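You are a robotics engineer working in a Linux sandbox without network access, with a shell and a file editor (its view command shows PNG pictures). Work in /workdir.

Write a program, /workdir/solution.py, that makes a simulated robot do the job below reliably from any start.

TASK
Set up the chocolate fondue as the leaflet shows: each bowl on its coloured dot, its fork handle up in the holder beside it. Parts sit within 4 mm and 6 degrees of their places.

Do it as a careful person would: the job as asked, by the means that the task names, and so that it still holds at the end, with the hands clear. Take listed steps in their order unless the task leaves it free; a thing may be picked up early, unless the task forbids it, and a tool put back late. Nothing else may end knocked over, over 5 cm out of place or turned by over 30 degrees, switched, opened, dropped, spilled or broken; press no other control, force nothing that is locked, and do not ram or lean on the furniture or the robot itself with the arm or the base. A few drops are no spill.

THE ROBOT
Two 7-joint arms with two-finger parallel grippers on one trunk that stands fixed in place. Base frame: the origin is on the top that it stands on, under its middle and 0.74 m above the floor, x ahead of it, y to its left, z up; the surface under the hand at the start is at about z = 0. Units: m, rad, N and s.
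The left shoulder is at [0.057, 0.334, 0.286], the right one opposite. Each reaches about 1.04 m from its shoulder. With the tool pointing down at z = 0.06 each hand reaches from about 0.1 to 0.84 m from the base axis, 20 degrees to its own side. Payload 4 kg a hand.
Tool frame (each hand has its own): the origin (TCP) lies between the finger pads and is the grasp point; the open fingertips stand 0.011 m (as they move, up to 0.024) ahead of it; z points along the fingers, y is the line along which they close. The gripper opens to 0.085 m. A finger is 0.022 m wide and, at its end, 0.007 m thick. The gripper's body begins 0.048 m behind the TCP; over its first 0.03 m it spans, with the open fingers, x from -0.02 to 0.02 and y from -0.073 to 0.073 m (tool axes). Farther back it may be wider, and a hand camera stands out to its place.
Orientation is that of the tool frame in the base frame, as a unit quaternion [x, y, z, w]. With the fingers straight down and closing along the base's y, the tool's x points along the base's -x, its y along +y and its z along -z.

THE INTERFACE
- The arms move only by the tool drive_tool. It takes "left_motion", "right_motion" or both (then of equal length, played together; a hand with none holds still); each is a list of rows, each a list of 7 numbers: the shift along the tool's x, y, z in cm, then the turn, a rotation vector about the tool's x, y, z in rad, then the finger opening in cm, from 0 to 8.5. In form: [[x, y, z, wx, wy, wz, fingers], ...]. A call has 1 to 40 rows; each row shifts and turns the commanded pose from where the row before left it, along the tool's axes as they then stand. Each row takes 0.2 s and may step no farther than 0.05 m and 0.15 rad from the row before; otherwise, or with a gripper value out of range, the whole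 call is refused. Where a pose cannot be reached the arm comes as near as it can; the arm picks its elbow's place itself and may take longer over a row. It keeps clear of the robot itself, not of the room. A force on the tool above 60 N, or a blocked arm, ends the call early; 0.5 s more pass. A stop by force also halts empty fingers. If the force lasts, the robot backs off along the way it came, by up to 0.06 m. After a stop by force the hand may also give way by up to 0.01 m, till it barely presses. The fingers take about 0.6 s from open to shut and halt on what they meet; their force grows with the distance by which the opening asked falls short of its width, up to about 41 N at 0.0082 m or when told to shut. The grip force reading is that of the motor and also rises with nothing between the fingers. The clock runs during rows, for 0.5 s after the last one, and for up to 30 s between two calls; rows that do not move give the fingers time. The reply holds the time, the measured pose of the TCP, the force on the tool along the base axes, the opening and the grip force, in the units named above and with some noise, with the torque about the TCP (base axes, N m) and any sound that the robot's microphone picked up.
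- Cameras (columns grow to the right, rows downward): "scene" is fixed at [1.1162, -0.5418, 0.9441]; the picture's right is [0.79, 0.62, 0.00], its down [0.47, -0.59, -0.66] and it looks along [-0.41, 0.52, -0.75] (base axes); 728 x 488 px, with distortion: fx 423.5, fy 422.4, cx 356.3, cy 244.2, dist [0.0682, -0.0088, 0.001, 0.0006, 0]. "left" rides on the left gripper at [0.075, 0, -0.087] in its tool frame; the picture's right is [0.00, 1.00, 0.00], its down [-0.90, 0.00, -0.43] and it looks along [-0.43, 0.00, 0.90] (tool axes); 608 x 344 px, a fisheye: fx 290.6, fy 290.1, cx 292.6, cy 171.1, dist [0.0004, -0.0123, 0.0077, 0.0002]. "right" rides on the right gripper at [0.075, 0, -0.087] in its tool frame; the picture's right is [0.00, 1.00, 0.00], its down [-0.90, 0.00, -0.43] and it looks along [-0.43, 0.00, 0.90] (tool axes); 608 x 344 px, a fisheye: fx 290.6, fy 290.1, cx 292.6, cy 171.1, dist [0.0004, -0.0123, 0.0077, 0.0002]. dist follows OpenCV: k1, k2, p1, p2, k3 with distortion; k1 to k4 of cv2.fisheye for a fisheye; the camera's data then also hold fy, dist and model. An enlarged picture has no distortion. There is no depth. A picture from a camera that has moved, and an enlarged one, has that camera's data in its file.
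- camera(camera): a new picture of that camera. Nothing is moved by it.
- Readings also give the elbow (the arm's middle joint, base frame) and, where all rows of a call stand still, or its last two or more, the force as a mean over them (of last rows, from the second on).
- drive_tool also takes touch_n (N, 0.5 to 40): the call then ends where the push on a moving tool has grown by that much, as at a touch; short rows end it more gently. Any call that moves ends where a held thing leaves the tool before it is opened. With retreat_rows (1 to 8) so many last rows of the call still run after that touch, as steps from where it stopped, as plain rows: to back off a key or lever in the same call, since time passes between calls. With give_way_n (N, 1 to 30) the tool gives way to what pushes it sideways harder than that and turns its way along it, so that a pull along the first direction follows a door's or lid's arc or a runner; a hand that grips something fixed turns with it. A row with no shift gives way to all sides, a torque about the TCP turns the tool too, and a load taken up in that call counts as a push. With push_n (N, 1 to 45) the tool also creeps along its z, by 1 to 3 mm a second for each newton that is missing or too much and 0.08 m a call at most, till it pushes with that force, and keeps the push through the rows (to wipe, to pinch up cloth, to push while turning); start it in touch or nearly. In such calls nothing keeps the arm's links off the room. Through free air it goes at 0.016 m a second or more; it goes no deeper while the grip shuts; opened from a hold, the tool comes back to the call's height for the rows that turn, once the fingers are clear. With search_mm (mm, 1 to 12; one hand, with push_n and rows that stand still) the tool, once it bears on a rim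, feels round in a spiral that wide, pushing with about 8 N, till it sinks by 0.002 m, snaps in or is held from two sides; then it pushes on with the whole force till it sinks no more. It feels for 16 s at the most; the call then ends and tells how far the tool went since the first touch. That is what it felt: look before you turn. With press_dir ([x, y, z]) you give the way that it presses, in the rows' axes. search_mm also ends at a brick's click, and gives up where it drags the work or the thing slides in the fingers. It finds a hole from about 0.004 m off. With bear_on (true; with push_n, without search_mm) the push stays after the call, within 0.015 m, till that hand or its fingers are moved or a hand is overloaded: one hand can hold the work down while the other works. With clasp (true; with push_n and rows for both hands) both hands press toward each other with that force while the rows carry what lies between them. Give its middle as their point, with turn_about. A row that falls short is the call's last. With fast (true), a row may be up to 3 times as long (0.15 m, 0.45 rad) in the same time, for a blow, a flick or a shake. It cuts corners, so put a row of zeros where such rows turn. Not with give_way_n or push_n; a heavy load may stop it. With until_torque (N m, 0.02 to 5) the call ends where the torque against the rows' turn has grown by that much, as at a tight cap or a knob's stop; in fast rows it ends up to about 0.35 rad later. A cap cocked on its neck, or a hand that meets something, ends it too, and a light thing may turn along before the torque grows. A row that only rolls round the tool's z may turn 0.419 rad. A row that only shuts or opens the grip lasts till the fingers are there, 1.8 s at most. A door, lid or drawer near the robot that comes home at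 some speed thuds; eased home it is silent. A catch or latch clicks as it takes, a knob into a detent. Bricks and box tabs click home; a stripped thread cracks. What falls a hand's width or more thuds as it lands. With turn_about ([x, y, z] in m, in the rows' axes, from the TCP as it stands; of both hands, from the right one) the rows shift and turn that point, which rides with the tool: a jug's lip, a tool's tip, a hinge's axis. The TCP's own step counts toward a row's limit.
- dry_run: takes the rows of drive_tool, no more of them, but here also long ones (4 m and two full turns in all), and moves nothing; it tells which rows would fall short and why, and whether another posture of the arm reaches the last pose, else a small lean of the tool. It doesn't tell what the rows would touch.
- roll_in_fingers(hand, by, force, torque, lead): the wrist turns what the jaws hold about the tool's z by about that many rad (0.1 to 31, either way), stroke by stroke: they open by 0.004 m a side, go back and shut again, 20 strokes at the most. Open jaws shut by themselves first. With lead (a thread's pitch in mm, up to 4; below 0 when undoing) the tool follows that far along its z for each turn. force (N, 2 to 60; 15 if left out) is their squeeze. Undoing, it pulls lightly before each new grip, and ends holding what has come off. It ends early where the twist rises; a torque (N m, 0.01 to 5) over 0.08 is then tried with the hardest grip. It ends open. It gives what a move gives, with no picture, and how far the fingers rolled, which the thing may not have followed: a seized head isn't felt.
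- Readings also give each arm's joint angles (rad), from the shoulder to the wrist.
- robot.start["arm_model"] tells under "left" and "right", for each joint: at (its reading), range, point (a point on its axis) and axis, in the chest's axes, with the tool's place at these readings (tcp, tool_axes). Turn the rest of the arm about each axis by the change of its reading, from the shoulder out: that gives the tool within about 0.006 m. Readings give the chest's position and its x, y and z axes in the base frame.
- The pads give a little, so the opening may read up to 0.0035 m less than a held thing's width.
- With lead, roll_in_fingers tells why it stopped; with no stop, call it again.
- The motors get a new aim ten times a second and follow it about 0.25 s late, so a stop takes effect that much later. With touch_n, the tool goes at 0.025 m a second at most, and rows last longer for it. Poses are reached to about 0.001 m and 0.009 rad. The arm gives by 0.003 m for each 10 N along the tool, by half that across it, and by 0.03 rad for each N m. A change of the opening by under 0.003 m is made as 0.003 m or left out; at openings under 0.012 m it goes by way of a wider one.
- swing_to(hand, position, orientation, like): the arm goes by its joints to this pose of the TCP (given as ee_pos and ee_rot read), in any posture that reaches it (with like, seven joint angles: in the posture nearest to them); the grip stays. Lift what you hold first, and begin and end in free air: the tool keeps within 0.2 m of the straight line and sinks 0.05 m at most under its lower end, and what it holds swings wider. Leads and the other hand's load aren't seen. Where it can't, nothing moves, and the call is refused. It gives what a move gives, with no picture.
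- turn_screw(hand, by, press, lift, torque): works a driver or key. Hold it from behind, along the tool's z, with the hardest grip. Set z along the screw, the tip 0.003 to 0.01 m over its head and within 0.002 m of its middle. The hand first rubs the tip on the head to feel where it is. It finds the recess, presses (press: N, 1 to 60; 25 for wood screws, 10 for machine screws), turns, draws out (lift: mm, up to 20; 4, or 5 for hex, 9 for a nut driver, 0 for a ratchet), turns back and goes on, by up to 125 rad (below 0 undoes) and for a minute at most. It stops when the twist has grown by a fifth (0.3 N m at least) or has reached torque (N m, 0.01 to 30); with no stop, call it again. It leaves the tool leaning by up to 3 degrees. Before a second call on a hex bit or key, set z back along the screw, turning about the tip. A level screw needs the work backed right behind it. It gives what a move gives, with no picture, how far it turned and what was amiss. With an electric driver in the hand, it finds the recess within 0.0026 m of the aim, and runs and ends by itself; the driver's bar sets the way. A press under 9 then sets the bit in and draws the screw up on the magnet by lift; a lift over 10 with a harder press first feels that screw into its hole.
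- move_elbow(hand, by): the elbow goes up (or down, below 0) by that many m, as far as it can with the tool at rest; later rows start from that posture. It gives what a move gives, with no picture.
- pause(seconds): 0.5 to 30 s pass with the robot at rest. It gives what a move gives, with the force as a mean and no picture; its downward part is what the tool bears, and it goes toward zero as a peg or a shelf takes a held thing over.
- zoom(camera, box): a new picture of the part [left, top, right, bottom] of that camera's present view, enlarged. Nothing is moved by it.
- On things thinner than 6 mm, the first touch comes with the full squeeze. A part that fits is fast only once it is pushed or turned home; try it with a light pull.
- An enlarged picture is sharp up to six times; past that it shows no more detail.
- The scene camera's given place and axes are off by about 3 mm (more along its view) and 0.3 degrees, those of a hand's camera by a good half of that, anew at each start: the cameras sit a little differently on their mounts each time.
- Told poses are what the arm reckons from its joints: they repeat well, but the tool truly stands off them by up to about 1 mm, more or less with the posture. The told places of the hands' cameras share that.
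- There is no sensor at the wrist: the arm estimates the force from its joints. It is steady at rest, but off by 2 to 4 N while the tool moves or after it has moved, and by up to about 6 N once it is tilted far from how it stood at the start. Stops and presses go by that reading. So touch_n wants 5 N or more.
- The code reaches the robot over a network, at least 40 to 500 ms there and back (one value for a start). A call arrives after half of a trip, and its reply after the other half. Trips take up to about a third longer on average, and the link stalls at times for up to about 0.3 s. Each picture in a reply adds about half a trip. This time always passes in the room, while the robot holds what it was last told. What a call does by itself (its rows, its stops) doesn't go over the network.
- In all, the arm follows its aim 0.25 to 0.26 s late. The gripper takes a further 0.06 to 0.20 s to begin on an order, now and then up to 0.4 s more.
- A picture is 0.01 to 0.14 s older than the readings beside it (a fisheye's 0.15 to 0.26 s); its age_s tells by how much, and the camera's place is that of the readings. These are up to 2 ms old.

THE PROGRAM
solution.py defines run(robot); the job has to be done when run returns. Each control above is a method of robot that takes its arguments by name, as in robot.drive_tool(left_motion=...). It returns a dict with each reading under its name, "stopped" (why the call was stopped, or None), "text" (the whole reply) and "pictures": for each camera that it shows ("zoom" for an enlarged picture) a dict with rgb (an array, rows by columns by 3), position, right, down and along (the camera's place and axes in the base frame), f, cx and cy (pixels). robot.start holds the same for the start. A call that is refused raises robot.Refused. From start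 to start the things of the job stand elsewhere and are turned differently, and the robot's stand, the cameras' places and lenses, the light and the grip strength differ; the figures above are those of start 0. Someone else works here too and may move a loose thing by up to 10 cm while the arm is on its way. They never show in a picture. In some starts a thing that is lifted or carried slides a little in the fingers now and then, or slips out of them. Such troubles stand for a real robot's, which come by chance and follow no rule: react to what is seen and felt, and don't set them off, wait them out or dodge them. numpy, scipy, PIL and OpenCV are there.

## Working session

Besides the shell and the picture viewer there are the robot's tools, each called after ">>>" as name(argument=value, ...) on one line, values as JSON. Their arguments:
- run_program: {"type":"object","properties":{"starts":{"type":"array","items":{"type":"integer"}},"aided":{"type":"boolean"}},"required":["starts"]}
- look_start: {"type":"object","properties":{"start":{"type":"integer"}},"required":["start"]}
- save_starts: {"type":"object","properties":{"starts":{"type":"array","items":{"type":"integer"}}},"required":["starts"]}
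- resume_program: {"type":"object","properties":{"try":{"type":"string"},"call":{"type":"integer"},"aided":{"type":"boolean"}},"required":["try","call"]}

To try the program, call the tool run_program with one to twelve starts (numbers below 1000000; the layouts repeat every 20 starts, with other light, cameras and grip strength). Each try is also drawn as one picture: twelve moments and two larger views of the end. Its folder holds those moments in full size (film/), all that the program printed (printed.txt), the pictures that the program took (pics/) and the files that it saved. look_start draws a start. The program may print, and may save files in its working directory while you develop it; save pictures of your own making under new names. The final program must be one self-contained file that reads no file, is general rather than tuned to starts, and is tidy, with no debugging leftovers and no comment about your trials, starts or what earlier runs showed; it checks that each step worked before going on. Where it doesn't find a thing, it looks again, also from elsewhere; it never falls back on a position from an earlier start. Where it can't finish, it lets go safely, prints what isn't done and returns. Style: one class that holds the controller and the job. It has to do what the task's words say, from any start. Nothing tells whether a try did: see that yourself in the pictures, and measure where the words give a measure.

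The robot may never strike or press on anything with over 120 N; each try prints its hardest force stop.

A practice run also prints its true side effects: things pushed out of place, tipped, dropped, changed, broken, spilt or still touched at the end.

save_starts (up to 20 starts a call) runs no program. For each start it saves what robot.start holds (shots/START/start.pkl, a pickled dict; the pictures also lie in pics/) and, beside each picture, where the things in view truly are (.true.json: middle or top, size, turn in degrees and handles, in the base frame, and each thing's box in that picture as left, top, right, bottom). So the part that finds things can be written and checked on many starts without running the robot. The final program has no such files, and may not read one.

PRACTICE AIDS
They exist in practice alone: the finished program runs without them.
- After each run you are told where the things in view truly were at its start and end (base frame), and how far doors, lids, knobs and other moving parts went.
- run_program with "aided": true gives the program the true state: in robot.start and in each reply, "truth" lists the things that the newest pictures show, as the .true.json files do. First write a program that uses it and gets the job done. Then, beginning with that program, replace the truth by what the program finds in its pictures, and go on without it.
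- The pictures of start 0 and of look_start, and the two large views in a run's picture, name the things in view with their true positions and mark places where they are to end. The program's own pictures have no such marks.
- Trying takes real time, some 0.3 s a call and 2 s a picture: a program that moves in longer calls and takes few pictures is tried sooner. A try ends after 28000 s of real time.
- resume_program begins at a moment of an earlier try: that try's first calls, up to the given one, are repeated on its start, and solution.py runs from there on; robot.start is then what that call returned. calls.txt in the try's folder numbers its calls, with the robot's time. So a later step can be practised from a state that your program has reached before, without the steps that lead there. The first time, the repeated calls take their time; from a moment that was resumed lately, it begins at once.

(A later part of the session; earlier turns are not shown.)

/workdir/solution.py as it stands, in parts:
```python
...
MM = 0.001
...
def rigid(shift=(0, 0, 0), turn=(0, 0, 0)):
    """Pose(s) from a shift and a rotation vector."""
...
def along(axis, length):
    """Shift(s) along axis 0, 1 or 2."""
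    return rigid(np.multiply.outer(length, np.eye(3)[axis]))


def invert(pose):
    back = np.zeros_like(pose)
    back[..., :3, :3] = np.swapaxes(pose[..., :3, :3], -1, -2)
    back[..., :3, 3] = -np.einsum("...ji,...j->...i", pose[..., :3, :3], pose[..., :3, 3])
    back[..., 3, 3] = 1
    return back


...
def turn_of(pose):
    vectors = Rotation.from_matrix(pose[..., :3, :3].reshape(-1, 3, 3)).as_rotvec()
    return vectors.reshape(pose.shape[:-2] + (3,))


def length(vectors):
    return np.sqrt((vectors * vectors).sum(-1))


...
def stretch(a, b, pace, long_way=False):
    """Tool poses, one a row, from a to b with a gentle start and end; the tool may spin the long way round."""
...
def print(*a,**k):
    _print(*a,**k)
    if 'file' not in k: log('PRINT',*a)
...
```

```bash
cd /workdir; cat src/e_job.py | head -330
```

```text
# ---------------------------------------------------------------- the controller and the job

HOVER = 0.07        # the hand looks at a part from so far before it grips
ROOM = 0.015        # kept around the hand and its load on the way
FULL_OPENING = 0.085
LONGEST_REACH = 0.724


class Fondue:
    """Keeps a model of what stands on the table, plans the arms' ways through it, and does the job."""

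    def __init__(self, robot):
        start = robot.start
        chest = axes_pose(start["chest position"], start["chest axes"])
        self.robot = robot
        self.tool, self.angles, self.width = {}, {}, {}
        self.note(start)
        self.arm = {hand: make_arm(start["arm_model"][hand], chest) for hand in HANDS}
        self.told_mount = {hand: invert(self.tool[hand]) @ told_pose(start["pictures"][hand]) for hand in HANDS}
        self.mount = dict(self.told_mount)
        self.cast = {hand: colour_cast(start["pictures"][hand]["rgb"]) for hand in HANDS}
        self.opening = {hand: FULL_OPENING for hand in HANDS}
        self.held = {hand: None for hand in HANDS}
        self.grasp = {}         # the held part's pose in the tool's axes
        self.pose = {}          # where each thing that isn't held was last seen
        self.done = set()
        self.missed = set()     # not seen again where it was

    # ------------------------------------------------------------ moving

    def note(self, reply):
        for hand in HANDS:
            turn = Rotation.from_quat(reply[hand + "_ee_rot"]).as_rotvec()
            self.tool[hand] = rigid(reply[hand + "_ee_pos"], turn)
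            self.angles[hand] = np.array(reply[hand + "_joint angles"])
            self.width[hand] = reply[hand + "_grip_width"]
        return reply["stopped"]

    def drive(self, hand, path, **options):
        """Send the tool along poses, one a row. Tells why it stopped early, or None."""
        steps = invert(np.concatenate([self.tool[hand][None], path[:-1]])) @ path
        rows = np.c_[100 * steps[:, :3, 3], turn_of(steps), np.full(len(path), 100 * self.opening[hand])]
        for first in range(0, len(rows), 40):
            stopped = self.note(self.robot.drive_tool(**{hand + "_motion": rows[first:first + 40].tolist()}, **options))
            name = self.held[hand]
            if name and self.width[hand] < PARTS[name]["width"] - 0.0045:
                self.pose[name], self.held[hand] = self.held_pose(hand), None
                self.missed.add(name)
                raise RuntimeError(f"the {name} slipped out")
            if stopped:
                return stopped
        return None

    def straight(self, hand, goal, pace=0.02, **options):
        return self.drive(hand, stretch(self.tool[hand], goal, pace), **options)

    def set_fingers(self, hand, opening):
        if opening != self.opening[hand]:
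            self.opening[hand] = opening
            self.drive(hand, self.tool[hand][None])

    def held_pose(self, hand):
        return self.tool[hand] @ self.grasp[self.held[hand]]

    def solids(self, hand, without=None):
        """All that a hand may run into, or that may hide something from it."""
        other = OTHER[hand]
        behind = self.pose["board"][0, 3] if "board" in self.pose else 0.58
        found = [(TABLE, np.eye(4)), (LEAFLET, along(0, behind) @ LEAFLET_PLACE),
                 (make_solid(boxes=hand_boxes(self.width[other])), self.tool[other])]
        corners = links(self.arm[other], self.angles[other][None])[0][0]
        for a, b in zip(corners, corners[1:]):
            found.append((make_solid([(0, 0, 0, 48, -20, length(b - a) / MM + 20)]), pointing(a, b - a)))
        found += [(SHAPES[name], pose) for name, pose in self.pose.items() if name != without]
        if self.held[other] not in (None, without):
            found.append((SHAPES[self.held[other]], self.held_pose(other)))
        return found

    def clearance(self, hand, poses, width=None, without=None, loaded=True):
        """The least gap between the gripper, with its load, and anything else, for each tool pose."""
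        balls = box_balls(hand_boxes(self.width[hand] if width is None else width) * MM)
        name = self.held[hand]
        if name and loaded:
            load = PARTS[name]["balls"]
            balls = np.vstack([balls, np.c_[apply(self.grasp[name], load[:, :3]), load[:, 3]]])
        return (gaps(self.solids(hand, without), apply(poses, balls[:, :3])) - balls[:, 3]).min(-1)

    def wrist_reach(self, hand, poses):
        return poses[..., :3, 3] - 0.31 * poses[..., :3, 2] - self.arm[hand]["points"][1]

    def awkwardness(self, hand, poses):
        """A cost for tool poses that stretch or fold the arm or twist the wrist; endless out of reach."""
        wrist = self.wrist_reach(hand, poses)
        reach = length(wrist)
        outward = (poses[..., :2, 0] * wrist[..., :2]).sum(-1) / length(wrist[..., :2])
        cost = 60 * np.maximum(reach - 0.69, 0) + 10 * np.maximum(0.4 - reach, 0) + 2 * np.maximum(-0.4 - outward, 0)
        return np.where(reach < LONGEST_REACH, cost, np.inf)

    def effort(self, hand, poses):
        distance, angle = apart(self.tool[hand], poses)
        return 2 * distance + 0.25 * angle

    def raised(self, hand, pose, height):
        """A tool pose lifted to a height, and drawn in toward the shoulder as far as that needs."""
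        pose = along(2, max(height - pose[2, 3], 0)) @ pose
        wrist = self.wrist_reach(hand, pose)
        level = np.sqrt(max(0.705 ** 2 - wrist[2] ** 2, 0.01))
        return rigid([*wrist[:2] * min(level / length(wrist[:2]) - 1, 0), 0]) @ pose

    def route(self, hand, goal):
        """The lowest free way to a tool pose that the arm can follow, with its joint angles; or None."""
        start, solids = self.tool[hand], self.solids(hand)
        pace = 0.03 if self.held[hand] else 0.045
        heights = max(start[2, 3], goal[2, 3]) + np.array([0, 0.03, 0.06, 0.1, 0.15, 0.21, 0.28])
        ways = [[start, goal]] + [[start, self.raised(hand, start, z), self.raised(hand, goal, z), goal]
                                  for z in heights[heights < 0.5]]
        for corners in ways:
            for long_way in (False, True):
                legs = [(a, b, long_way and index == (len(corners) - 1) // 2)
                        for index, (a, b) in enumerate(zip(corners, corners[1:])) if max(apart(a, b)) > 1e-6]
                path, fine = (np.concatenate([start[None]] + [stretch(a, b, step, way) for a, b, way in legs])
                              for step in (pace, 0.015))
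                trail = follow(self.arm[hand], self.angles[hand], path)
                if trail is None or gaps(solids, links(self.arm[hand], trail)[1]).min() < 0.055:
                    continue
                gap = self.clearance(hand, fine)
                gone = np.r_[0, np.cumsum(np.dot([1, 0.1], apart(fine[:-1], fine[1:])))]
                wanted = np.minimum(ROOM, np.minimum(gap[0] + 0.1 * gone, gap[-1] + 0.1 * (gone[-1] - gone)))
                if (gap > wanted - 0.002).all():
                    return path, trail[-1]
        return None

    def travel(self, hand, goals):
        """Go to the first of some tool poses to which there is a way. Tells which one it was."""
        for _ in range(2):
            for index, goal in enumerate(goals):
                way = self.route(hand, goal)
                if way:
                    self.go(hand, way[0])
                    return index
            self.raise_elbow(hand)
        raise RuntimeError(f"the {hand} arm finds no free way")

    def go(self, hand, path):
        stopped = self.drive(hand, path)
        if stopped or apart(self.tool[hand], path[-1])[0] > 0.01:
            raise RuntimeError(f"the {hand} arm was held up on its way ({stopped})")

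    def raise_elbow(self, hand):
        """Bring an elbow that has drifted outward back up."""
        if abs(self.angles[hand][2]) > 0.5:
            try:
                self.note(self.robot.move_elbow(hand=hand, by=0.3))
            except self.robot.Refused:
                pass

    def park(self, hand):
        spots = rigid([0.42, 0.42 * SIDE[hand], 0.3]) @ about(2, full_turn(12)) @ DOWN
        cost = self.awkwardness(hand, spots) + self.effort(hand, spots)
        if apart(self.tool[hand], spots[0])[0] > 0.03:
            self.travel(hand, spots[np.argsort(cost)[:4]])

    # ------------------------------------------------------------ looking

    def picture(self, hand, point=None, radius=None):
        """A hand camera's picture: all of it, or enlarged to so many metres around a point."""
        lens = self.robot.start["pictures"][hand]
        if radius is None:
            picture = self.robot.camera(camera=hand)["pictures"][hand]
        else:
            ahead = apply(invert(self.tool[hand] @ self.mount[hand]), point[None])[0]
            size = np.array(lens["rgb"].shape[1::-1])
            half = np.clip(lens["f"] * np.arctan2(radius, length(ahead)), 52, size[1] / 2)
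            centre = np.clip(pixels(lens, ahead), half, size - half)
            box = np.r_[centre - half, centre + half].astype(int).tolist()
            picture = self.robot.zoom(camera=hand, box=box)["pictures"]["zoom"]
        self.tool[hand] = told_pose(picture) @ invert(self.told_mount[hand])
        view = dict(picture, hand=hand, pose=self.tool[hand] @ self.mount[hand], cast=self.cast[hand], maps={},
                    blur=0.7 if radius is None else 1.0)
        view["free"] = hand_mask(view, self.width[hand], self.mount[hand])
        return view

    def sight_lines(self, hand, eyes, points, name):
        """Which of the points of a thing can be seen from each eye, with all else in the way."""
        solids = self.solids(hand, name)[2:]
        if self.held[hand] not in (None, name):
            solids.append((SHAPES[self.held[hand]], self.held_pose(hand)))
        rays = eyes[..., None, :] - points
        reach = length(rays)[..., None]
        steps = np.minimum(np.r_[2:30:2.5, 30:260:7] * MM, 0.9 * reach) / reach
        return gaps(solids, points[:, None] + steps[..., None] * rays[..., None, :], 0.002).min(-1) > 0

    def measure(self, name, views, guess, spread, pivot=None):
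        """Fit a thing near a guess, leaving out what other things hide of it."""
        shape, trimmed = SHAPES[name], []
        for view in views:
            points = apply(guess, outline(shape, view, (invert(view["pose"]) @ guess)[None])[0][0])
            trimmed.append(dict(view, in_sight=self.sight_lines(view["hand"], view["pose"][:3, 3], points, name)))
        return fit(shape, trimmed, guess, spread, pivot)

    def go_and_look(self, hand, points, distance, unlike=(), name=None, sideways=False):
        """Bring a camera to where it sees the points, from another side than in the earlier views."""
        point = points.mean(0)
        leans = (-0.6, -0.3, 1.0, 1.25) if sideways else (-0.3, 0, 0.2, 0.45)
        tools = (about(2, full_turn(18))[:, None] @ DOWN @ about(1, np.array(leans))).reshape(-1, 4, 4)
        sights = (tools @ self.mount[hand] @ about(0, 0.17))[:, :3, 2]
        eyes = point - distance * sights
        tools[:, :3, 3] = eyes - apply(tools, self.mount[hand][None, :3, 3])[:, 0]
        cost = self.awkwardness(hand, tools) + self.effort(hand, tools)
        cost[self.clearance(hand, tools) < ROOM] = np.inf
        cost += 8 * (1 - self.sight_lines(hand, eyes, points, name).mean(-1))
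        for view in unlike:
            earlier = point - view["pose"][:3, 3]
            if sideways:
                cost += 8 * np.maximum(abs(np.cos(np.arctan2(*sights.T[:2]) - np.arctan2(*earlier[:2]))) - 0.5, 0)
            else:
                cost += 12 * np.maximum(0.5 - length(sights - earlier / length(earlier)), 0)
        order = np.argsort(cost)[:10]
        self.travel(hand, tools[order[np.isfinite(cost[order])]])

    def move_board(self, pose):
        change = pose @ invert(self.pose.get("board", pose))
        self.pose["board"] = pose
        for name in self.done:
            self.pose[name] = change @ self.pose[name]

    def spot(self, name, views, point, heights, lying=False):
        """Search the pictures for a thing around a point. Tells whether it is there, and notes its pose."""
        shape, finds = SHAPES[name], []
        rests = [] if "fork" in name and name in PARTS else [(np.eye(4), 1 if shape["round"] else 72)]
        if not rests or lying and name != "ring":
            rests.append((along(2, shape["high"][0]) @ about(1, np.pi / 2), 36))
        twins = [middle_of(shape, self.pose[twin]) for twin in self.pose
                 if twin != name and SHAPES[twin] is shape and twin not in self.missed]
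        for view in views:
            for (rest, turns), height in itertools.product(rests, heights):
                for pose in scan(shape, view, along(2, height) @ rest, full_turn(turns), point):
                    if all(length(middle_of(shape, pose) - twin) > 0.01 for twin in twins):
                        finds.append(self.measure(name, views, pose, leeway(shape, pose, 0.004, 0.005, 0.03, 0.04)))
            best = max(finds, key=lambda find: find["score"], default=None)
            if best and is_seen(best):
                if name == "board":
                    self.move_board(best["pose"])
                self.pose[name] = best["pose"]
                self.missed.discard(name)
                return True
        return False

    def survey(self, hand, point, distance=0.3):
        """Two pictures of the table around a point, from different sides."""
        self.set_fingers(hand, FULL_OPENING)
        views = []
        for _ in range(2):
            self.go_and_look(hand, np.array([point]), distance, views)
            views.append(self.picture(hand))
        return views

    def find(self, name):
        """Look for a thing where it was last, and then over all of the table."""
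        last = middle_of(SHAPES[name], self.pose.pop(name))[:2] if name in self.pose else np.array([0.5, 0])
        ahead = self.pose["board"][0, 3] if "board" in self.pose else 0.5
        spots = np.array([[ahead + x, y] for x in (-0.03, 0.12) for y in (-0.42, -0.21, 0, 0.21, 0.42)])
        for x, y in [last, *spots[np.argsort(length(spots - last))]]:
            hand = "left" if y > 0 else "right"
            hand = OTHER[hand] if self.held[hand] else hand
            if not self.held[OTHER[hand]]:
                self.park(OTHER[hand])
            point = np.array([x, y, 0.02])
            heights = (0.0,) if name not in PARTS else (0.003, 0.018)
            if self.spot(name, self.survey(hand, point), point, heights, name in PARTS):
                return
        raise RuntimeError(f"the {name} is nowhere to be seen")

    def calibrate(self, hand):
        """Find how a camera sits on its mount, from pictures of the board with the hand turned three ways."""
        board, views, finds = self.pose["board"], [], []
        outward = board[:3, 3] - self.arm[hand]["points"][1]
        turns = np.array([-1.7, 0, 1.7]) * (-1 if self.angles[hand][6] > 0 else 1)
        for turn, height in zip(turns + np.arctan2(outward[1], outward[0]) + np.pi, (0.13, 0.24, 0.13)):
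            self.travel(hand, [rigid([*board[:2, 3], height]) @ about(2, turn) @ DOWN])
            views.append(self.picture(hand, board[:3, 3], 0.2))
            finds.append(self.measure("board", views[-1:], board, [0.005, 0.005, 0.004, 0.005, 0.005, 0.02]))
        if not all(map(is_seen, finds)):
            raise RuntimeError("the board is not where it was")
        board, fix = fit_mount(views, [find["pose"] for find in finds])
        self.mount[hand] = self.mount[hand] @ fix
        self.move_board(board)

    def measure_board(self, views):
        """Bring the board's pose up to date. Tells whether it showed in the pictures."""
        for size in (0.002, 0.02):
            find = self.measure("board", views, self.pose["board"], [size, size, 0.001, 0.002, 0.002, 4 * size])
            if find["edge"] > 0.5:
                self.move_board(find["pose"])
                return True
        return False

    def still_there(self, name, view):
        """Bring a loose thing's pose up to date from a picture. False if it should show there and doesn't."""
        shape, pose = SHAPES[name], self.pose[name]
        find = self.measure(name, [view], pose, leeway(shape, pose, 0.002, 0.001, 0.006, 0.025))
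        if is_seen(find):
            self.pose[name] = find["pose"]
            return True
        return None if find["shown"] < 0.6 else False

    # ------------------------------------------------------------ picking

    def place_of(self, name):
        """The poses in which a part is in its place."""
        return self.pose["board"] @ PARTS[name]["place"] @ PARTS[name]["turns"]

    def crowding(self, hand, name, poses, moves):
        """A cost for having the fingers around a part at tool poses, and for the moves that belong to that."""
        cost = np.maximum.reduce([self.awkwardness(hand, move) for move in [poses, *moves]])
        open_ = np.isfinite(cost)
        gap = np.minimum.reduce([self.clearance(hand, move[open_], PARTS[name]["opening"], name, False)
                                 for move in [poses, *moves]])
        cost[open_] += np.where(gap > -1.5 * MM, 3 * np.exp(-gap / 0.003) + np.exp(-gap / 0.015), np.inf)
        return cost

    def placing_cost(self, hand, name, places):
        return self.crowding(hand, name, places, [along(2, up) @ places for up in (0.02, PARTS[name]["depth"] + 0.025)])

    def plan_pick(self, hand, name):
        """A grip from which the part can also be put in its place, and the way to look at it; or None."""
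        part = PARTS[name]
        grips = part["turns"][:, None] @ part["grips"]
```

```bash
cd /workdir; cat src/e_job.py | tail -n +331; cat scratch/dev.py build.py scratch/sub.py scratch/vt.py
```

```text
        picks, places = self.pose[name] @ grips, self.place_of(name)[:, None] @ part["grips"]
        hovers = picks @ along(2, -HOVER)
        place_cost = self.placing_cost(hand, name, places)
        cost = np.where((abs(picks[..., 2, 1]) < 0.35) & (picks[..., 2, 2] < -0.55), part["costs"], np.inf)
        usable = np.isfinite(cost)
        moves = [picks @ along(2, -0.02), hovers, along(2, 0.04) @ picks]
        cost[usable] += self.crowding(hand, name, picks[usable], [move[usable] for move in moves])
        cost += place_cost.min(0) + self.effort(hand, hovers)
        for turn, style in zip(*np.unravel_index(np.argsort(cost, None)[:12], cost.shape)):
            way = np.isfinite(cost[turn, style]) and self.route(hand, hovers[turn, style])
            if not way:
                continue
            down = follow(self.arm[hand], way[1], stretch(hovers[turn, style], picks[turn, style], 0.03))
            ends = places[np.argsort(place_cost[:, style])[:min(4, np.isfinite(place_cost[:, style]).sum())], style]
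            if down is not None and any(
                    follow(self.arm[hand], down[-1], stretch(picks[turn, style], end, 0.045, long_way)) is not None
                    for end in ends for long_way in (False, True)):
                return grips[turn, style], way[0]
        return None

    def reach_for(self, name):
        """Bring a hand over a part and see that it is there. Gives the hand and the grip."""
        for _ in range(4):
            if name in self.missed or name not in self.pose:
                self.find(name)
            first = "left" if self.pose[name][1, 3] > self.pose["board"][1, 3] else "right"
            for hand in (first, OTHER[first]):
                self.park(OTHER[hand])
                self.set_fingers(hand, FULL_OPENING)
                self.raise_elbow(hand)
                plan = self.plan_pick(hand, name)
                if plan:
                    break
            else:
                raise RuntimeError(f"there is no room to grip the {name}")
            self.go(hand, plan[1])
            middle = middle_of(SHAPES[name], self.pose[name])
            view = self.picture(hand, middle, 0.12)
            near = [other for other in PARTS if other in self.pose and other not in self.done | self.missed
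                    and length(middle_of(SHAPES[other], self.pose[other]) - middle) < 0.12]
            seen = {other: self.still_there(other, view) for other in near}
            gone = [other for other in near if seen[other] is False or other == name and not seen[other]]
            if not gone:
                return hand, plan[0]
            self.missed.update(gone)
            views = self.survey(hand, middle * [1, 1, 0] + [0, 0, 0.02])
            for other in gone:
                self.spot(other, views, middle, (0.003, 0.018), True)
        raise RuntimeError(f"the {name} doesn't stay where it was seen")

    def pick(self, name):
        part = PARTS[name]
        hand, held_at = self.reach_for(name)
        goal = self.pose[name] @ held_at
        self.set_fingers(hand, part["opening"])
        blocked = self.straight(hand, goal @ along(2, -0.03)) or any(
            self.straight(hand, goal @ along(2, -back), 0.004, touch_n=9) for back in (0.012, 0))
        if not blocked or apart(self.tool[hand], goal)[0] < 0.002:
            self.set_fingers(hand, part["squeeze"])
        if abs(self.width[hand] - part["width"]) > 0.004:
            self.missed.add(name)
            raise RuntimeError(f"the fingers didn't close on the {name}")
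        self.grasp[name] = invert(goal) @ self.pose.pop(name)
        self.held[hand] = name
        self.source = self.held_pose(hand)
        self.straight(hand, along(2, 0.04) @ self.tool[hand], 0.012)
        return hand

    # ------------------------------------------------------------ placing

    def measure_held(self, hand, name, mouth):
        """See how the part sits in the fingers, and the board below it."""
        shape, pose = SHAPES[name], self.held_pose(hand)
        foot = apply(invert(self.mount[hand]), self.grasp[name][None, :3, 3])[0]
        if foot[1] < 0.25 * foot[2]:
            views = [self.picture(hand, pose[:3, 3], 0.07 + shape["high"][0])]
            spread = np.array([0.002, 0.0007, 0.002, 0.012, 0.03, 0.012 if name != "ring" else 0.04])
        else:
            watcher, views = OTHER[hand], []
            points = np.vstack([apply(pose, rod(0, 100, 5) * MM), [mouth] * 2, mouth - [0, 0, 0.025]])
            self.set_fingers(watcher, FULL_OPENING)
            for _ in range(2):
                self.go_and_look(watcher, points, 0.27, views, name, True)
                views.append(self.picture(watcher, points.mean(0), 0.11))
            spread = np.array([0.003, 0.002, 0.002, 0.03, 0.04, 0.015])
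        pivot = self.tool[hand] @ along(2, 0.015)
        for scale in (1, 3):
            find = self.measure(name, views, self.held_pose(hand), scale * spread, pivot)
            if find["edge"] > 0.65:
                break
        if find["edge"] > 0.45:
            self.grasp[name] = invert(self.tool[hand]) @ find["pose"]
        if not self.measure_board(views):
            self.find("board")
        return find["edge"] > 0.45

    def carry(self, hand, name):
        """Bring the part over its place. Tells by which of its turns it goes in."""
        above = PARTS[name]["depth"] + 0.02
        places = self.place_of(name) @ invert(self.grasp[name])
        cost = self.placing_cost(hand, name, places) + self.effort(hand, along(2, above) @ places)
        order = np.argsort(cost)[:8]
        order = order[np.isfinite(cost[order])]
        return order[self.travel(hand, along(2, above) @ places[order])]

    def put(self, hand, name):
        """Set the held part into its place and let go."""
        depth, failures, turn = PARTS[name]["depth"], 0, self.carry(hand, name)
        for _ in range(7):
            expected = self.place_of(name)[turn] @ invert(self.grasp[name])
            seen = self.measure_held(hand, name, self.place_of(name)[turn][:3, 3] + [0, 0, depth])
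            seated = self.place_of(name)[turn] @ invert(self.grasp[name])
            distance, angle = apart(expected, seated)
            if not seen:
                continue
            if distance > 0.008 or angle > 0.1:
                turn = self.carry(hand, name)
                continue
            for above in (0.012, 0.007, 0.003):
                self.straight(hand, along(2, depth + above) @ seated, 0.006)
            self.straight(hand, along(2, -0.005) @ seated, 0.0025, touch_n=7 + 2 * failures)
            if self.tool[hand][2, 3] < seated[2, 3] + min(0.45 * depth, 0.004):
                self.pose[name] = self.held_pose(hand)
                self.let_go(hand, PARTS[name]["opening"])
                return
            failures += 1
            self.straight(hand, along(2, depth + 0.012) @ seated, 0.01)
        raise RuntimeError(f"the {name} doesn't go into its place")

    def let_go(self, hand, opening):
        self.held[hand] = None
        self.set_fingers(hand, opening)
        self.straight(hand, along(2, 0.04) @ self.tool[hand], 0.012)

    def is_placed(self, name, pose):
        off = invert(self.place_of(name)) @ pose
        off = off[np.argmin(length(turn_of(off)))]
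        if "fork" in name:
            return length(apply(off, rod(45, 45, 1) * MM)[0, :2]) < 0.006 and abs(off[2, 3]) < 0.006 and off[2, 2] > 0.97
        return length(off[:3, 3]) < 0.0035 and off[2, 2] > np.cos(0.09)

    def check(self, hand, name):
        """Look whether a part stands in its place."""
        shape, views = SHAPES[name], []
        self.set_fingers(hand, FULL_OPENING)
        fork = "fork" in name
        hand = OTHER[hand] if fork else hand
        for _ in range(3):
            points = apply(self.pose[name], shape["edges"][::8, :3])
            if views or not fork:
                self.go_and_look(hand, points, 0.27 if fork else 0.2, views, name, fork)
            views.append(self.picture(hand, points.mean(0), 0.13 if fork else 0.1))
            self.measure_board(views)
            find = self.measure(name, views, self.pose[name], leeway(shape, self.pose[name], 0.003, 0.002, 0.05, 0.03))
            if is_seen(find):
                self.pose[name] = find["pose"]
                if self.is_placed(name, find["pose"]):
                    return
                if len(views) > 1:
                    break
        else:
            self.missed.add(name)
        raise RuntimeError(f"the {name} doesn't stand in its place")

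    # ------------------------------------------------------------ the job

    def recover(self):
        """Put down what is held where it was taken from, and draw the hands out of the work."""
        for hand in HANDS:
            name = self.held[hand]
            if name:
                back = self.source @ invert(self.grasp[name])
                self.travel(hand, [along(2, 0.04) @ back])
                self.straight(hand, along(2, -0.01) @ back, 0.003, touch_n=7)
                self.pose[name] = self.held_pose(hand)
                self.let_go(hand, PARTS[name]["opening"])
            elif self.clearance(hand, self.tool[hand][None], FULL_OPENING)[0] < 0.005:
                self.let_go(hand, max(self.opening[hand], min(self.width[hand] + 0.007, FULL_OPENING)))

    def attempt(self, what, step, times):
        """Try a step until it works. Tells whether it did."""
        for _ in range(times):
            try:
                self.recover()
                step()
                return True
            except (RuntimeError, self.robot.Refused) as trouble:
                print(f"{what}: {trouble}")
        return False

    def get_ready(self):
        self.find("board")
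        for hand in ("left", "right"):
            self.park(OTHER[hand])
            self.raise_elbow(hand)
            self.calibrate(hand)
            point = self.pose["board"][:3, 3] + [0.07, 0.33 * SIDE[hand], 0.02]
            views = self.survey(hand, point)
            for name in KITS[hand]:
                self.spot(name, views, point, (0.0,) if name not in PARTS else (0.017,) if "fork" in name else (0.005,))

    def install(self, name):
        hand = self.pick(name)
        self.put(hand, name)
        self.check(hand, name)
        self.done.add(name)

    def work(self):
        if self.attempt("getting ready", self.get_ready, 3):
            for name, part in PARTS.items():
                if self.done.issuperset(part["needs"]):
                    self.attempt(name, lambda: self.install(name), 5)
        for hand in HANDS:
            self.attempt("clearing the hands", lambda: self.park(hand), 2)
        left = [name for name in PARTS if name not in self.done]
        print("Not done: " + ", ".join(left) if left else "The fondue is set up.")


def run(robot):
    Fondue(robot).work()
import pickle, time, traceback, copy
STOP_AFTER=None; ONLY=None
LOG=open('log.txt','w'); VIEWS=[]; MEAS=[]; TRUTH={}; NOW=[0]; CALLS=[0]; T0=time.time()
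def log(*a): print('%6.1f #%d'%(NOW[0],CALLS[0]),*a,file=LOG,flush=True)
def r_(x,n=1): return np.round(np.asarray(x,float),n).tolist()
class Spy:
    def __init__(s,r): s.r=r; s.start=r.start; s.Refused=r.Refused
    def __getattr__(s,k):
        def f(**kw):
            CALLS[0]+=1
            try: rep=getattr(s.r,k)(**kw)
            except s.r.Refused as e: log('REFUSED',k,str(e)[:200]); CALLS[0]-=0; raise
            NOW[0]=rep.get('time_s',NOW[0])
            if rep.get('truth'): TRUTH['last']=rep['truth']
            if rep.get('stopped'): log('   stopped:',rep['stopped'][:110])
            for l in rep['text'].split('\n'):
                if any(w in l for w in ('sound','heard','thud','short','microphone')): log('   TEXT',l[:200])
            s.last=rep; return rep
        return f
def truth_err(name,pose):
    key={'board':'fondue board','tealight':'tealight','ring':'pot ring','pot':'fondue pot'}.get(name) or ('black leg' if 'leg' in name else name.replace(' bowl',' dip bowl').replace(' fork',' fondue fork'))
    sh=SHAPES[name]; c=apply(pose,((sh['low']+sh['high'])/2)[None])[0]
    ts=[t for t in TRUTH.get('last',[]) if key in t['name']]
    if not ts: return ''
    t=min(ts,key=lambda t:length(np.array(t['centre'])-c)); return 'err%s tilt %s'%(r_((c-t['centre'])*1000),t['tilt'])
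def wrapm(name,after=None,before=None):
    f=getattr(Fondue,name)
    def g(self,*a,**k):
        if before: before(self,*a,**k)
        t=time.process_time(); r=f(self,*a,**k)
        if after: after(self,r,time.process_time()-t,*a,**k)
        return r
    setattr(Fondue,name,g)
def _pic(self,v,dt,hand,*a,**k):
    v['id']=len(VIEWS); d={k:x for k,x in v.items() if k not in('maps','free')}; d.update(width=self.width[hand],mount=self.mount[hand],tool=dict(self.tool),truth=TRUTH.get('last'),call=CALLS[0]); VIEWS.append(d)
wrapm('picture',_pic)
def _meas(self,r,dt,name,views,guess,spread,pivot=None):
    d=invert(guess)@r['pose']; MEAS.append(dict(name=name,views=[v['id'] for v in views],guess=guess,spread=spread,pivot=pivot,result=r,pose=dict(self.pose)))
    log('  m%d'%(len(MEAS)-1),name,[v['id'] for v in views],'e%.2f p%.2f s%.2f'%(r['edge'],r['paint'],r['shown']),'d',r_((r['pose'][:3,3]-guess[:3,3])*1000),r_(np.degrees(turn_of(r['pose']@invert(guess)))),truth_err(name,r['pose']))
wrapm('measure',_meas)
wrapm('spot',lambda self,r,dt,name,*a,**k: log(' spot',name,r,'%.1fs'%dt,r and r_(self.pose[name][:3,3]*1000)))
wrapm('calibrate',lambda self,r,dt,h: log('calib',h,r_((invert(self.told_mount[h])@self.mount[h])[:3,3]*1000,2),r_(np.degrees(turn_of(invert(self.told_mount[h])@self.mount[h])),2),r_(self.pose['board'][:3,3]*1000),r_(np.degrees(turn_of(self.pose['board'])),2)))
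def _drive(self,r,dt,h,path,**k):
    e=path[-1]@invert(self.tool[h]); log('   drive',h[0],len(path),k or '',r_(self.tool[h][:3,3]*1000,0),'err',r_((self.tool[h][:3,3]-path[-1][:3,3])*1000),'%.3f'%length(turn_of(e)),'w%.1f'%(self.width[h]*1000),'F',self.robot.last[h+'_contact_force'],r_(self.angles[h]) if len(path)>14 and not k else '')
wrapm('drive',_drive)
wrapm('raise_elbow',lambda self,r,dt,h: log('   elbow',h,r_(self.angles[h],2)))
wrapm('plan_pick',lambda self,r,dt,h,n: log(' plan',h,n,'%.1fs'%dt,r and ('lean',r_(np.degrees(np.arccos(-r[0][2,2]))),'x',r_((self.pose[n]@r[0])[:3,0],2))))
for _n in ('install','find','put','check','pick'): wrapm(_n,None,(lambda _n: lambda self,*a: log(_n.upper(),*a))(_n))
_print=print
def print(*a,**k):
    _print(*a,**k)
    if 'file' not in k: log('PRINT',*a)
def run(robot):
    job=Fondue(Spy(robot))
    try:
        if STOP_AFTER=='ready': job.get_ready()
        else:
            if ONLY:
                for n in list(PARTS):
                    if not any(o in n for o in ONLY): PARTS[n]['needs']=['never']
            job.work()
    except Exception: print(traceback.format_exc()[-900:])
    finally:
        for v in VIEWS: v['rgb']=cv2.imencode('.png',v['rgb'])[1]
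        pickle.dump(dict(views=VIEWS,meas=MEAS,pose=job.pose),open('dev.pkl','wb')); log('real',time.time()-T0,'cpu',time.process_time())
import sys
src=''.join(open(f'/workdir/src/{n}.py').read() for n in ['a_shapes','b_vision','c_body','d_parts','e_job'])
if len(sys.argv)>1: src+='\n\n'+open('/workdir/scratch/dev.py').read()+'\n'+'\n'.join(sys.argv[2:])+'\n'
open('/workdir/solution.py','w').write(src)
def sub(f,*prs):
    f='/workdir/src/'+f+'.py' if '/' not in f else f
    s=open(f).read()
    for a,b in zip(prs[::2],prs[1::2]):
        assert s.count(a)==1,(s.count(a),a)
        s=s.replace(a,b)
    open(f,'w').write(s)
def between(f,a,b,new):
    f='/workdir/src/'+f+'.py'; s=open(f).read(); i=s.index(a); j=s.index(b,i+1) if b else len(s); open(f,'w').write(s[:i]+new+s[j:])
import sys,time,pickle,glob; sys.path.insert(0,'/workdir/scratch')
from meas import sheet
exec(''.join(open(f'/workdir/src/{n}.py').read() for n in ['a_shapes','b_vision','c_body','d_parts','e_job']))
def loadrun(n):
    D=pickle.load(open(glob.glob(f'/workdir/runs/{n:03d}_*/dev.pkl')[0],'rb'))
    for v in D['views']:
        v['rgb']=cv2.imdecode(v['rgb'],1); v['maps']={}; v['free']=hand_mask(v,v['width'],v['mount'])
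    return D
def draw(v,items,edges=True,scale=1,crop=None):
    im=v['rgb'].copy(); im[~v['free']]=im[~v['free']]//2+np.array([0,0,70],'u1')
    if scale!=1: im=cv2.resize(im,None,fx=scale,fy=scale,interpolation=cv2.INTER_AREA if scale<1 else cv2.INTER_CUBIC)
    if edges:
        d=(edges_of(v)[0].data[:,:2]+.5)*scale-.5; d=np.clip(np.rint(d).astype(int),0,np.array(im.shape[1::-1])-1); im[d[:,1],d[:,0]]=(255,255,255)
    for sh,pose in items:
        _,u,a,s,f=outline(sh,v,(invert(v['pose'])@pose)[None])
        for q in u[0][f[0]]:
            if abs(q).max()<3000: cv2.circle(im,tuple(np.rint((q+.5)*scale-.5).astype(int)),1,(255,0,255),-1)
    if crop: im=im[int(crop[1]*scale):int(crop[3]*scale),int(crop[0]*scale):int(crop[2]*scale)]
    return im
def show(n,r,frame=np.eye(4)):
    P=invert(frame)@r['pose']; print(n,np.round(P[:3,3]*1000,2),np.round(np.degrees(turn_of(P)),2),'e%.2f p%.2f s%.2f'%(r['edge'],r['paint'],r['shown']))
def mshow(D,ids,out='/workdir/scratch/a.png',cols=3,edges=False,scale=1):
    ims=[]
    for i in ids:
        m=D['meas'][i]
        for k in m['views']: ims.append(draw(D['views'][k],[(SHAPES[m['name']],m['result']['pose'])],edges,scale))
    sheet(ims,out,min(cols,len(ims)))
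def ortho(v,frame,z,half,s):
    g=np.arange(-half,half,s); X=np.stack(np.broadcast_arrays(g[:,None],g[None,:],z),-1).reshape(-1,3)
    u=pixels(v,apply(invert(v['pose'])@frame,X)).reshape(len(g),len(g),2).astype('f4')
    im=cv2.remap(v['rgb'],u[...,0],u[...,1],cv2.INTER_CUBIC)
    for k in np.arange(-.2,.21,.02):
        x=int(round((k+half)/s))
        if 0<=x<len(g): col=(255,0,0) if abs(k)<1e-6 else (0,255,255) if abs(round(k*100))==10 else (0,120,255); im[::5,x]=col; im[x,::5]=col
    return im
def dims(pairs,build,A,B,top=5,sig=.5):
    """pairs: (view,pose); build(a,b)->shape rows"""
    S=np.zeros((len(A),len(B)))
    for i,a in enumerate(A):
        for j,b in enumerate(B):
            rows=build(a,b); sh=make_shape(edges=[rows] if rows.shape[1]==12 else [np.zeros((0,12))],walls=[rows] if rows.shape[1]==5 else [],spots=[],tubes=[(0,0,0,1,0,1)])
            tot=n=0
            for v,p in pairs:
                _,u,ang,sc,f=outline(sh,v,(invert(v['pose'])@p)[None]); ok=cells(v,u)[2]&f
                if not ok.any(): continue
                t=edges_of(v)[0]; q=t.data[t.query(edge_key(u[ok],ang[ok]))[1]]; nrm=np.stack([np.cos(ang[ok]),np.sin(ang[ok])],-1)
                off=((q[:,:2]-u[ok])*nrm).sum(1); good=(length(q[:,:2]-u[ok])<2.5)&(length(q[:,2:]-edge_key(u[ok],ang[ok])[:,2:])<2.5)
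                tot+=(np.exp(-.5*(off/sig)**2)*good).sum(); n+=ok.sum()
            S[i,j]=tot/max(n,1)
    from scipy.ndimage import maximum_filter
    m=(S==maximum_filter(S,5)); idx=np.argwhere(m); idx=idx[np.argsort(-S[m])][:top]
    return [(round(float(A[i]),2),round(float(B[j]),2),round(S[i,j],2)) for i,j in idx]
```

```bash
cd /workdir; ls runs/008_start0; sed -n '316,324p' runs/008_start0/calls.txt | cut -c1-260; grep -n "PUT left red fork" -A32 runs/008_start0/log.txt | head -50 | cut -c1-200
```

```text
calls.txt
dev.pkl
film
film.png
log.txt
pics
printed.txt
solution.py
316 615.7 s drive_tool
317 617.0 s drive_tool
318 618.2 s drive_tool
319 623.7 s drive_tool
320 624.8 s drive_tool
321 626.7 s drive_tool
322 628.1 s drive_tool
323 628.3 s zoom
324 634.0 s drive_tool
583: 595.5 #310 PUT left red fork
584- 603.4 #311    drive l 34  [636.0, -53.0, 241.0] err [0.2, 0.1, -0.3] 0.005 w11.5 F [1.0, 3.0, 5.4] [-0.2, 1.4, -0.9, 1.0, -0.8, 1.2, 2.1]
585- 606.1 #312    drive r 10  [614.0, -168.0, 246.0] err [-0.3, -0.1, 0.0] 0.002 w85.3 F [-1.2, 0.8, -0.8] 
586- 613.0 #314    drive r 29  [496.0, -23.0, 198.0] err [0.9, -0.4, -0.4] 0.005 w85.3 F [0.3, 2.8, 0.8] [1.7, 0.8, 0.8, 1.9, 0.8, 0.6, -2.1]
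587- 613.0 #315   m161 red fork [53, 54] e0.80 p0.60 s0.69 d [-1.4, 0.5, 0.2] [-0.3, 0.1, -0.1] err[-0.2, 2.1, 2.0] tilt 1
588- 613.0 #315   m162 board [53, 54] e0.55 p0.44 s0.29 d [-1.0, 0.6, -0.3] [-0.0, -0.0, 0.1] err[-0.4, 0.3, -0.5] tilt 0
589- 615.7 #316    drive l 4  [636.0, -53.0, 232.0] err [0.6, 0.3, -0.6] 0.003 w11.5 F [-0.7, 0.7, 5.6] 
590- 617.0 #317    drive l 3  [636.0, -53.0, 228.0] err [0.3, 0.1, 0.0] 0.005 w11.5 F [0.3, 1.9, 4.0] 
591- 618.2 #318    drive l 3  [635.0, -54.0, 225.0] err [-0.6, -0.7, 0.7] 0.004 w11.5 F [0.5, 2.2, 4.4] 
592- 623.7 #319    stopped: stopped in row 24 (left hand): the force on the tool changed by as much as was asked; the commanded pose now l
593- 623.7 #319    drive l 24 {'touch_n': 7} [635.0, -54.0, 178.0] err [-0.4, -0.1, 6.7] 0.003 w11.5 F [0.7, 1.4, 6.0] 
594- 624.8 #320    drive l 1  [635.0, -54.0, 177.0] err [0.1, 0.0, -0.2] 0.000 w18.0 F [0.7, 1.6, 5.4] 
595- 626.7 #321    drive l 6  [635.0, -53.0, 218.0] err [-0.3, 0.3, 0.3] 0.002 w18.0 F [0.7, 2.0, 5.7] 
596- 626.7 #321 CHECK left red fork
597- 628.1 #322    drive l 1  [635.0, -53.0, 217.0] err [-0.1, 0.0, -0.4] 0.002 w85.3 F [0.7, 2.0, 5.8] 
598- 628.1 #323   m163 board [55] e0.65 p0.43 s0.25 d [-1.0, 0.9, -0.1] [-0.0, 0.0, 0.2] err[-1.3, 1.2, -0.6] tilt 0
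599- 628.1 #323   m164 red fork [55] e0.33 p-0.00 s0.67 d [1.4, 5.2, 0.9] [0.4, 0.7, 0.0] err[-1.0, -1.7, 3.1] tilt 7
600- 634.0 #324    drive r 22  [558.0, -197.0, 240.0] err [-0.6, -0.3, -0.2] 0.007 w85.3 F [-1.6, 3.6, -1.0] [0.4, 0.6, 1.0, 2.1, 1.6, -1.5, -0.7]
601- 634.0 #325   m165 board [55, 56] e0.57 p0.43 s0.28 d [-0.1, -0.0, -0.1] [-0.0, 0.0, 0.0] err[-1.4, 1.2, -0.7] tilt 0
602- 634.0 #325   m166 red fork [55, 56] e0.44 p0.35 s0.82 d [5.1, 12.1, 1.5] [2.3, -1.9, -0.0] err[-1.2, 2.4, 3.6] tilt 7
603- 642.9 #326    drive r 35  [647.0, -167.0, 287.0] err [0.1, 0.5, -1.3] 0.006 w85.3 F [-1.9, 1.2, -1.2] [0.2, 0.9, 0.7, 0.9, 2.1, -1.8, 2.0]
604- 642.9 #327   m167 board [55, 56, 57] e0.62 p0.50 s0.35 d [-0.4, -0.3, -0.0] [0.0, -0.0, 0.0] err[-1.8, 0.9, -0.7] tilt 0
605- 642.9 #327   m168 red fork [55, 56, 57] e0.41 p0.46 s0.82 d [3.9, 10.1, 0.7] [0.9, -1.1, -0.0] err[-1.3, 2.5, 2.9] tilt 7
606- 642.9 #327 PRINT red fork: the red fork doesn't stand in its place
607- 642.9 #327 INSTALL red fork
608- 642.9 #327 PICK red fork
609- 642.9 #327 FIND red fork
610- 648.1 #328    drive l 16  [419.0, 420.0, 301.0] err [-0.7, -0.2, 0.6] 0.003 w85.3 F [1.9, -1.4, 1.7] [-0.6, 0.2, -0.4, 1.7, 0.1, 1.3, 1.7]
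611- 651.1 #329    drive r 11  [615.0, -44.0, 220.0] err [0.3, -0.7, -0.3] 0.004 w85.3 F [0.4, 0.2, -0.1] 
612- 658.7 #331    drive r 33  [626.0, -102.0, 220.0] err [0.5, -0.3, 0.5] 0.003 w85.3 F [-1.8, 2.2, -0.7] [0.8, 1.0, 1.4, 1.1, 1.9, -1.7, -1.5]
613- 658.7 #332   m169 red fork [58, 59] e0.31 p0.47 s0.11 d [-2.3, -0.0, 0.1] [0.0, 0.0, 0.5] err[-0.1, 96.5, -94.0] tilt 7
614- 658.7 #332   m170 red fork [58, 59] e0.03 p0.30 s0.09 d [-0.1, 0.0, -0.1] [-0.0, 0.0, 0.0] err[-10.8, -18.1, -94.1] tilt 7
615- 658.7 #332   m171 red fork [58, 59] e0.00 p0.43 s0.00 d [0.0, 0.0, 0.0] [0.0, 0.0, 0.0] err[-94.5, -38.7, -94.0] tilt 7
```

```bash
cd /workdir; cat > scratch/forkexp.py <<'EOF'
def run(robot):
    st=robot.start; S={}
    def note(r):
        S['T']=rigid(r['left_ee_pos'],Rotation.from_quat(r['left_ee_rot']).as_rotvec()); S['r']=r
    note(st)
    def drive(path,op,**k):
        steps=invert(np.concatenate([S['T'][None],path[:-1]]))@path
        rows=np.c_[100*steps[:,:3,3],turn_of(steps),np.full(len(path),op)]
        r=robot.drive_tool(left_motion=rows.tolist(),**k); note(r); print('drive',np.round(S['T'][:3,3]*1000,1),r['left_contact_force'],r['left_grip_width'],(r['stopped'] or '')[:30])
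    def look(tag):
        r=robot.camera(camera='scene')
        for t in r.get('truth',[]):
            if 'red fondue fork' in t['name'] or 'board' in t['name']: print(tag,t['name'],t['centre'],t['tilt'])
    look('held')
    T=S['T']; ahead=T[:3,2]*[1,1,0]; ahead/=length(ahead); print('ahead',ahead,'tool z',T[:3,2])
    foot=T[:3,3]+0.0185*T[:3,2]; foot[2]=0.018
    ax=np.cross([0,0,1],ahead)*SGN
    goal=rigid(foot+SGN*OFF*MM*ahead,np.radians(TILT)*ax)@rigid(-foot)@T
    drive(stretch(T,along(2,0.003)@T,0.003),0)
    drive(stretch(S['T'],along(2,0.003)@goal,0.002),0)
    drive(stretch(S['T'],along(2,-0.004)@goal,0.002),0,touch_n=7)
    look('leaned')
    if UP: drive(stretch(S['T'],along(2,UP*MM)@S['T'],0.002),0)
    drive(S['T'][None],OPEN); look('open')
    robot.pause(seconds=1); look('open+1')
    drive(stretch(S['T'],S['T']@along(2,-0.05),0.012),OPEN); look('back')
    robot.pause(seconds=5); look('later')
    robot.pause(seconds=20); look('later')
EOF
cat > scratch/mk.py <<'EOF'
import sys
src=''.join(open(f'/workdir/src/{n}.py').read() for n in ['a_shapes','b_vision','c_body','d_parts'])
open('/workdir/solution.py','w').write(src+'\n'+sys.argv[2]+'\n'+open('/workdir/scratch/'+sys.argv[1]).read())
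EOF
python3 scratch/mk.py forkexp.py "SGN=1;OFF=1.8;TILT=2.5;OPEN=3.0;UP=0"
```

```text
(no output)
```

>>> resume_program(try="008_start0", call=319, aided=true)

```text
start 0: the program ran to its end; ended at 662 s after 15 calls; force stops 0; side effects: none; picture: runs/009_start0/film.png
truly, at the start (base frame, m): fondue board middle [0.55, -0.007, 0.032], turned 94.0 degrees; black leg middle [0.75, -0.308, 0.049], turned 92.0 degrees; black leg middle [0.749, -0.261, 0.049], turned 92.0 degrees; black leg middle [0.747, -0.214, 0.049], turned 92.0 degrees; pink tealight middle [0.614, -0.4, 0.013], turned 92.0 degrees; pot ring middle [0.635, -0.272, 0.01], turned 92.0 degrees; fondue pot middle [0.721, -0.397, 0.036], turned 92.0 degrees; red dip bowl middle [0.742, 0.414, 0.023], turned 81.0 degrees; red fondue fork middle [0.65, 0.285, 0.023], turned 82.0 degrees; green dip bowl middle [0.689, 0.358, 0.023], turned 81.0 degrees; green fondue fork middle [0.641, 0.225, 0.023], turned 82.0 degrees; yellow dip bowl middle [0.65, 0.429, 0.023], turned 81.0 degrees; yellow fondue fork middle [0.655, 0.314, 0.023], turned 82.0 degrees; blue dip bowl middle [0.597, 0.372, 0.023], turned 81.0 degrees; blue fondue fork middle [0.645, 0.255, 0.023], turned 82.0 degrees; fondue set leaflet middle [0.297, -0.069, 0.133], turned 93.0 degrees
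truly, at the end (base frame, m): fondue board middle [0.55, -0.007, 0.032], turned 94.0 degrees; black leg middle [0.495, -0.012, 0.062], turned 97.0 degrees; black leg middle [0.581, -0.053, 0.062], turned 111.0 degrees; black leg middle [0.575, 0.043, 0.062], turned 96.0 degrees; pink tealight middle [0.551, -0.007, 0.026], turned 82.0 degrees; pot ring middle [0.543, -0.008, 0.098], turned 94.0 degrees; fondue pot middle [0.55, -0.009, 0.105], turned 128.0 degrees; red dip bowl middle [0.598, -0.115, 0.036], turned 40.0 degrees; red fondue fork middle [0.63, -0.077, 0.103], turned -25.0 degrees; green dip bowl middle [0.52, -0.123, 0.038], turned -79.0 degrees; green fondue fork middle [0.639, 0.227, 0.023], turned 81.0 degrees; yellow dip bowl middle [0.502, 0.101, 0.036], turned 74.0 degrees; yellow fondue fork middle [0.654, 0.316, 0.023], turned 82.0 degrees; blue dip bowl middle [0.582, 0.106, 0.038], turned 132.0 degrees; blue fondue fork middle [0.644, 0.256, 0.023], turned 82.0 degrees; fondue set leaflet middle [0.297, -0.069, 0.133], turned 93.0 degrees
held fondue board [0.55, -0.007, 0.032] 0
held red fondue fork [0.631, -0.072, 0.104] 0
ahead [-0.18121978 -0.98344262 -0.        ] tool z [-0.18121655 -0.98342507 -0.00597417]
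drive [635.  -53.4 180.8] [0.5, 0.8, 4.6] 0.0115 
drive [634.  -61.4 181.3] [-0.2, 3.2, 6.3] 0.0115 
drive [632.8 -62.8 178.1] [0.3, 4.0, 12.0] 0.0115 
leaned fondue board [0.55, -0.007, 0.032] 0
leaned red fondue fork [0.63, -0.076, 0.103] 4
drive [632.6 -62.9 178. ] [0.9, 2.0, 6.2] 0.0299 
open fondue board [0.55, -0.007, 0.032] 0
open red fondue fork [0.63, -0.077, 0.103] 4
open+1 fondue board [0.55, -0.007, 0.032] 0
open+1 red fondue fork [0.63, -0.077, 0.103] 4
drive [642.2 -13.7 176.2] [-0.1, 2.4, 5.1] 0.0299 
back fondue board [0.55, -0.007, 0.032] 0
back red fondue fork [0.63, -0.077, 0.103] 4
later fondue board [0.55, -0.007, 0.032] 0
later red fondue fork [0.63, -0.077, 0.103] 4
later fondue board [0.55, -0.007, 0.032] 0
later red fondue fork [0.63, -0.077, 0.103] 4
```

```bash
cd /workdir; python3 scratch/mk.py forkexp.py "SGN=1;OFF=2.8;TILT=0.6;OPEN=3.0;UP=0"
```

```text
(no output)
```

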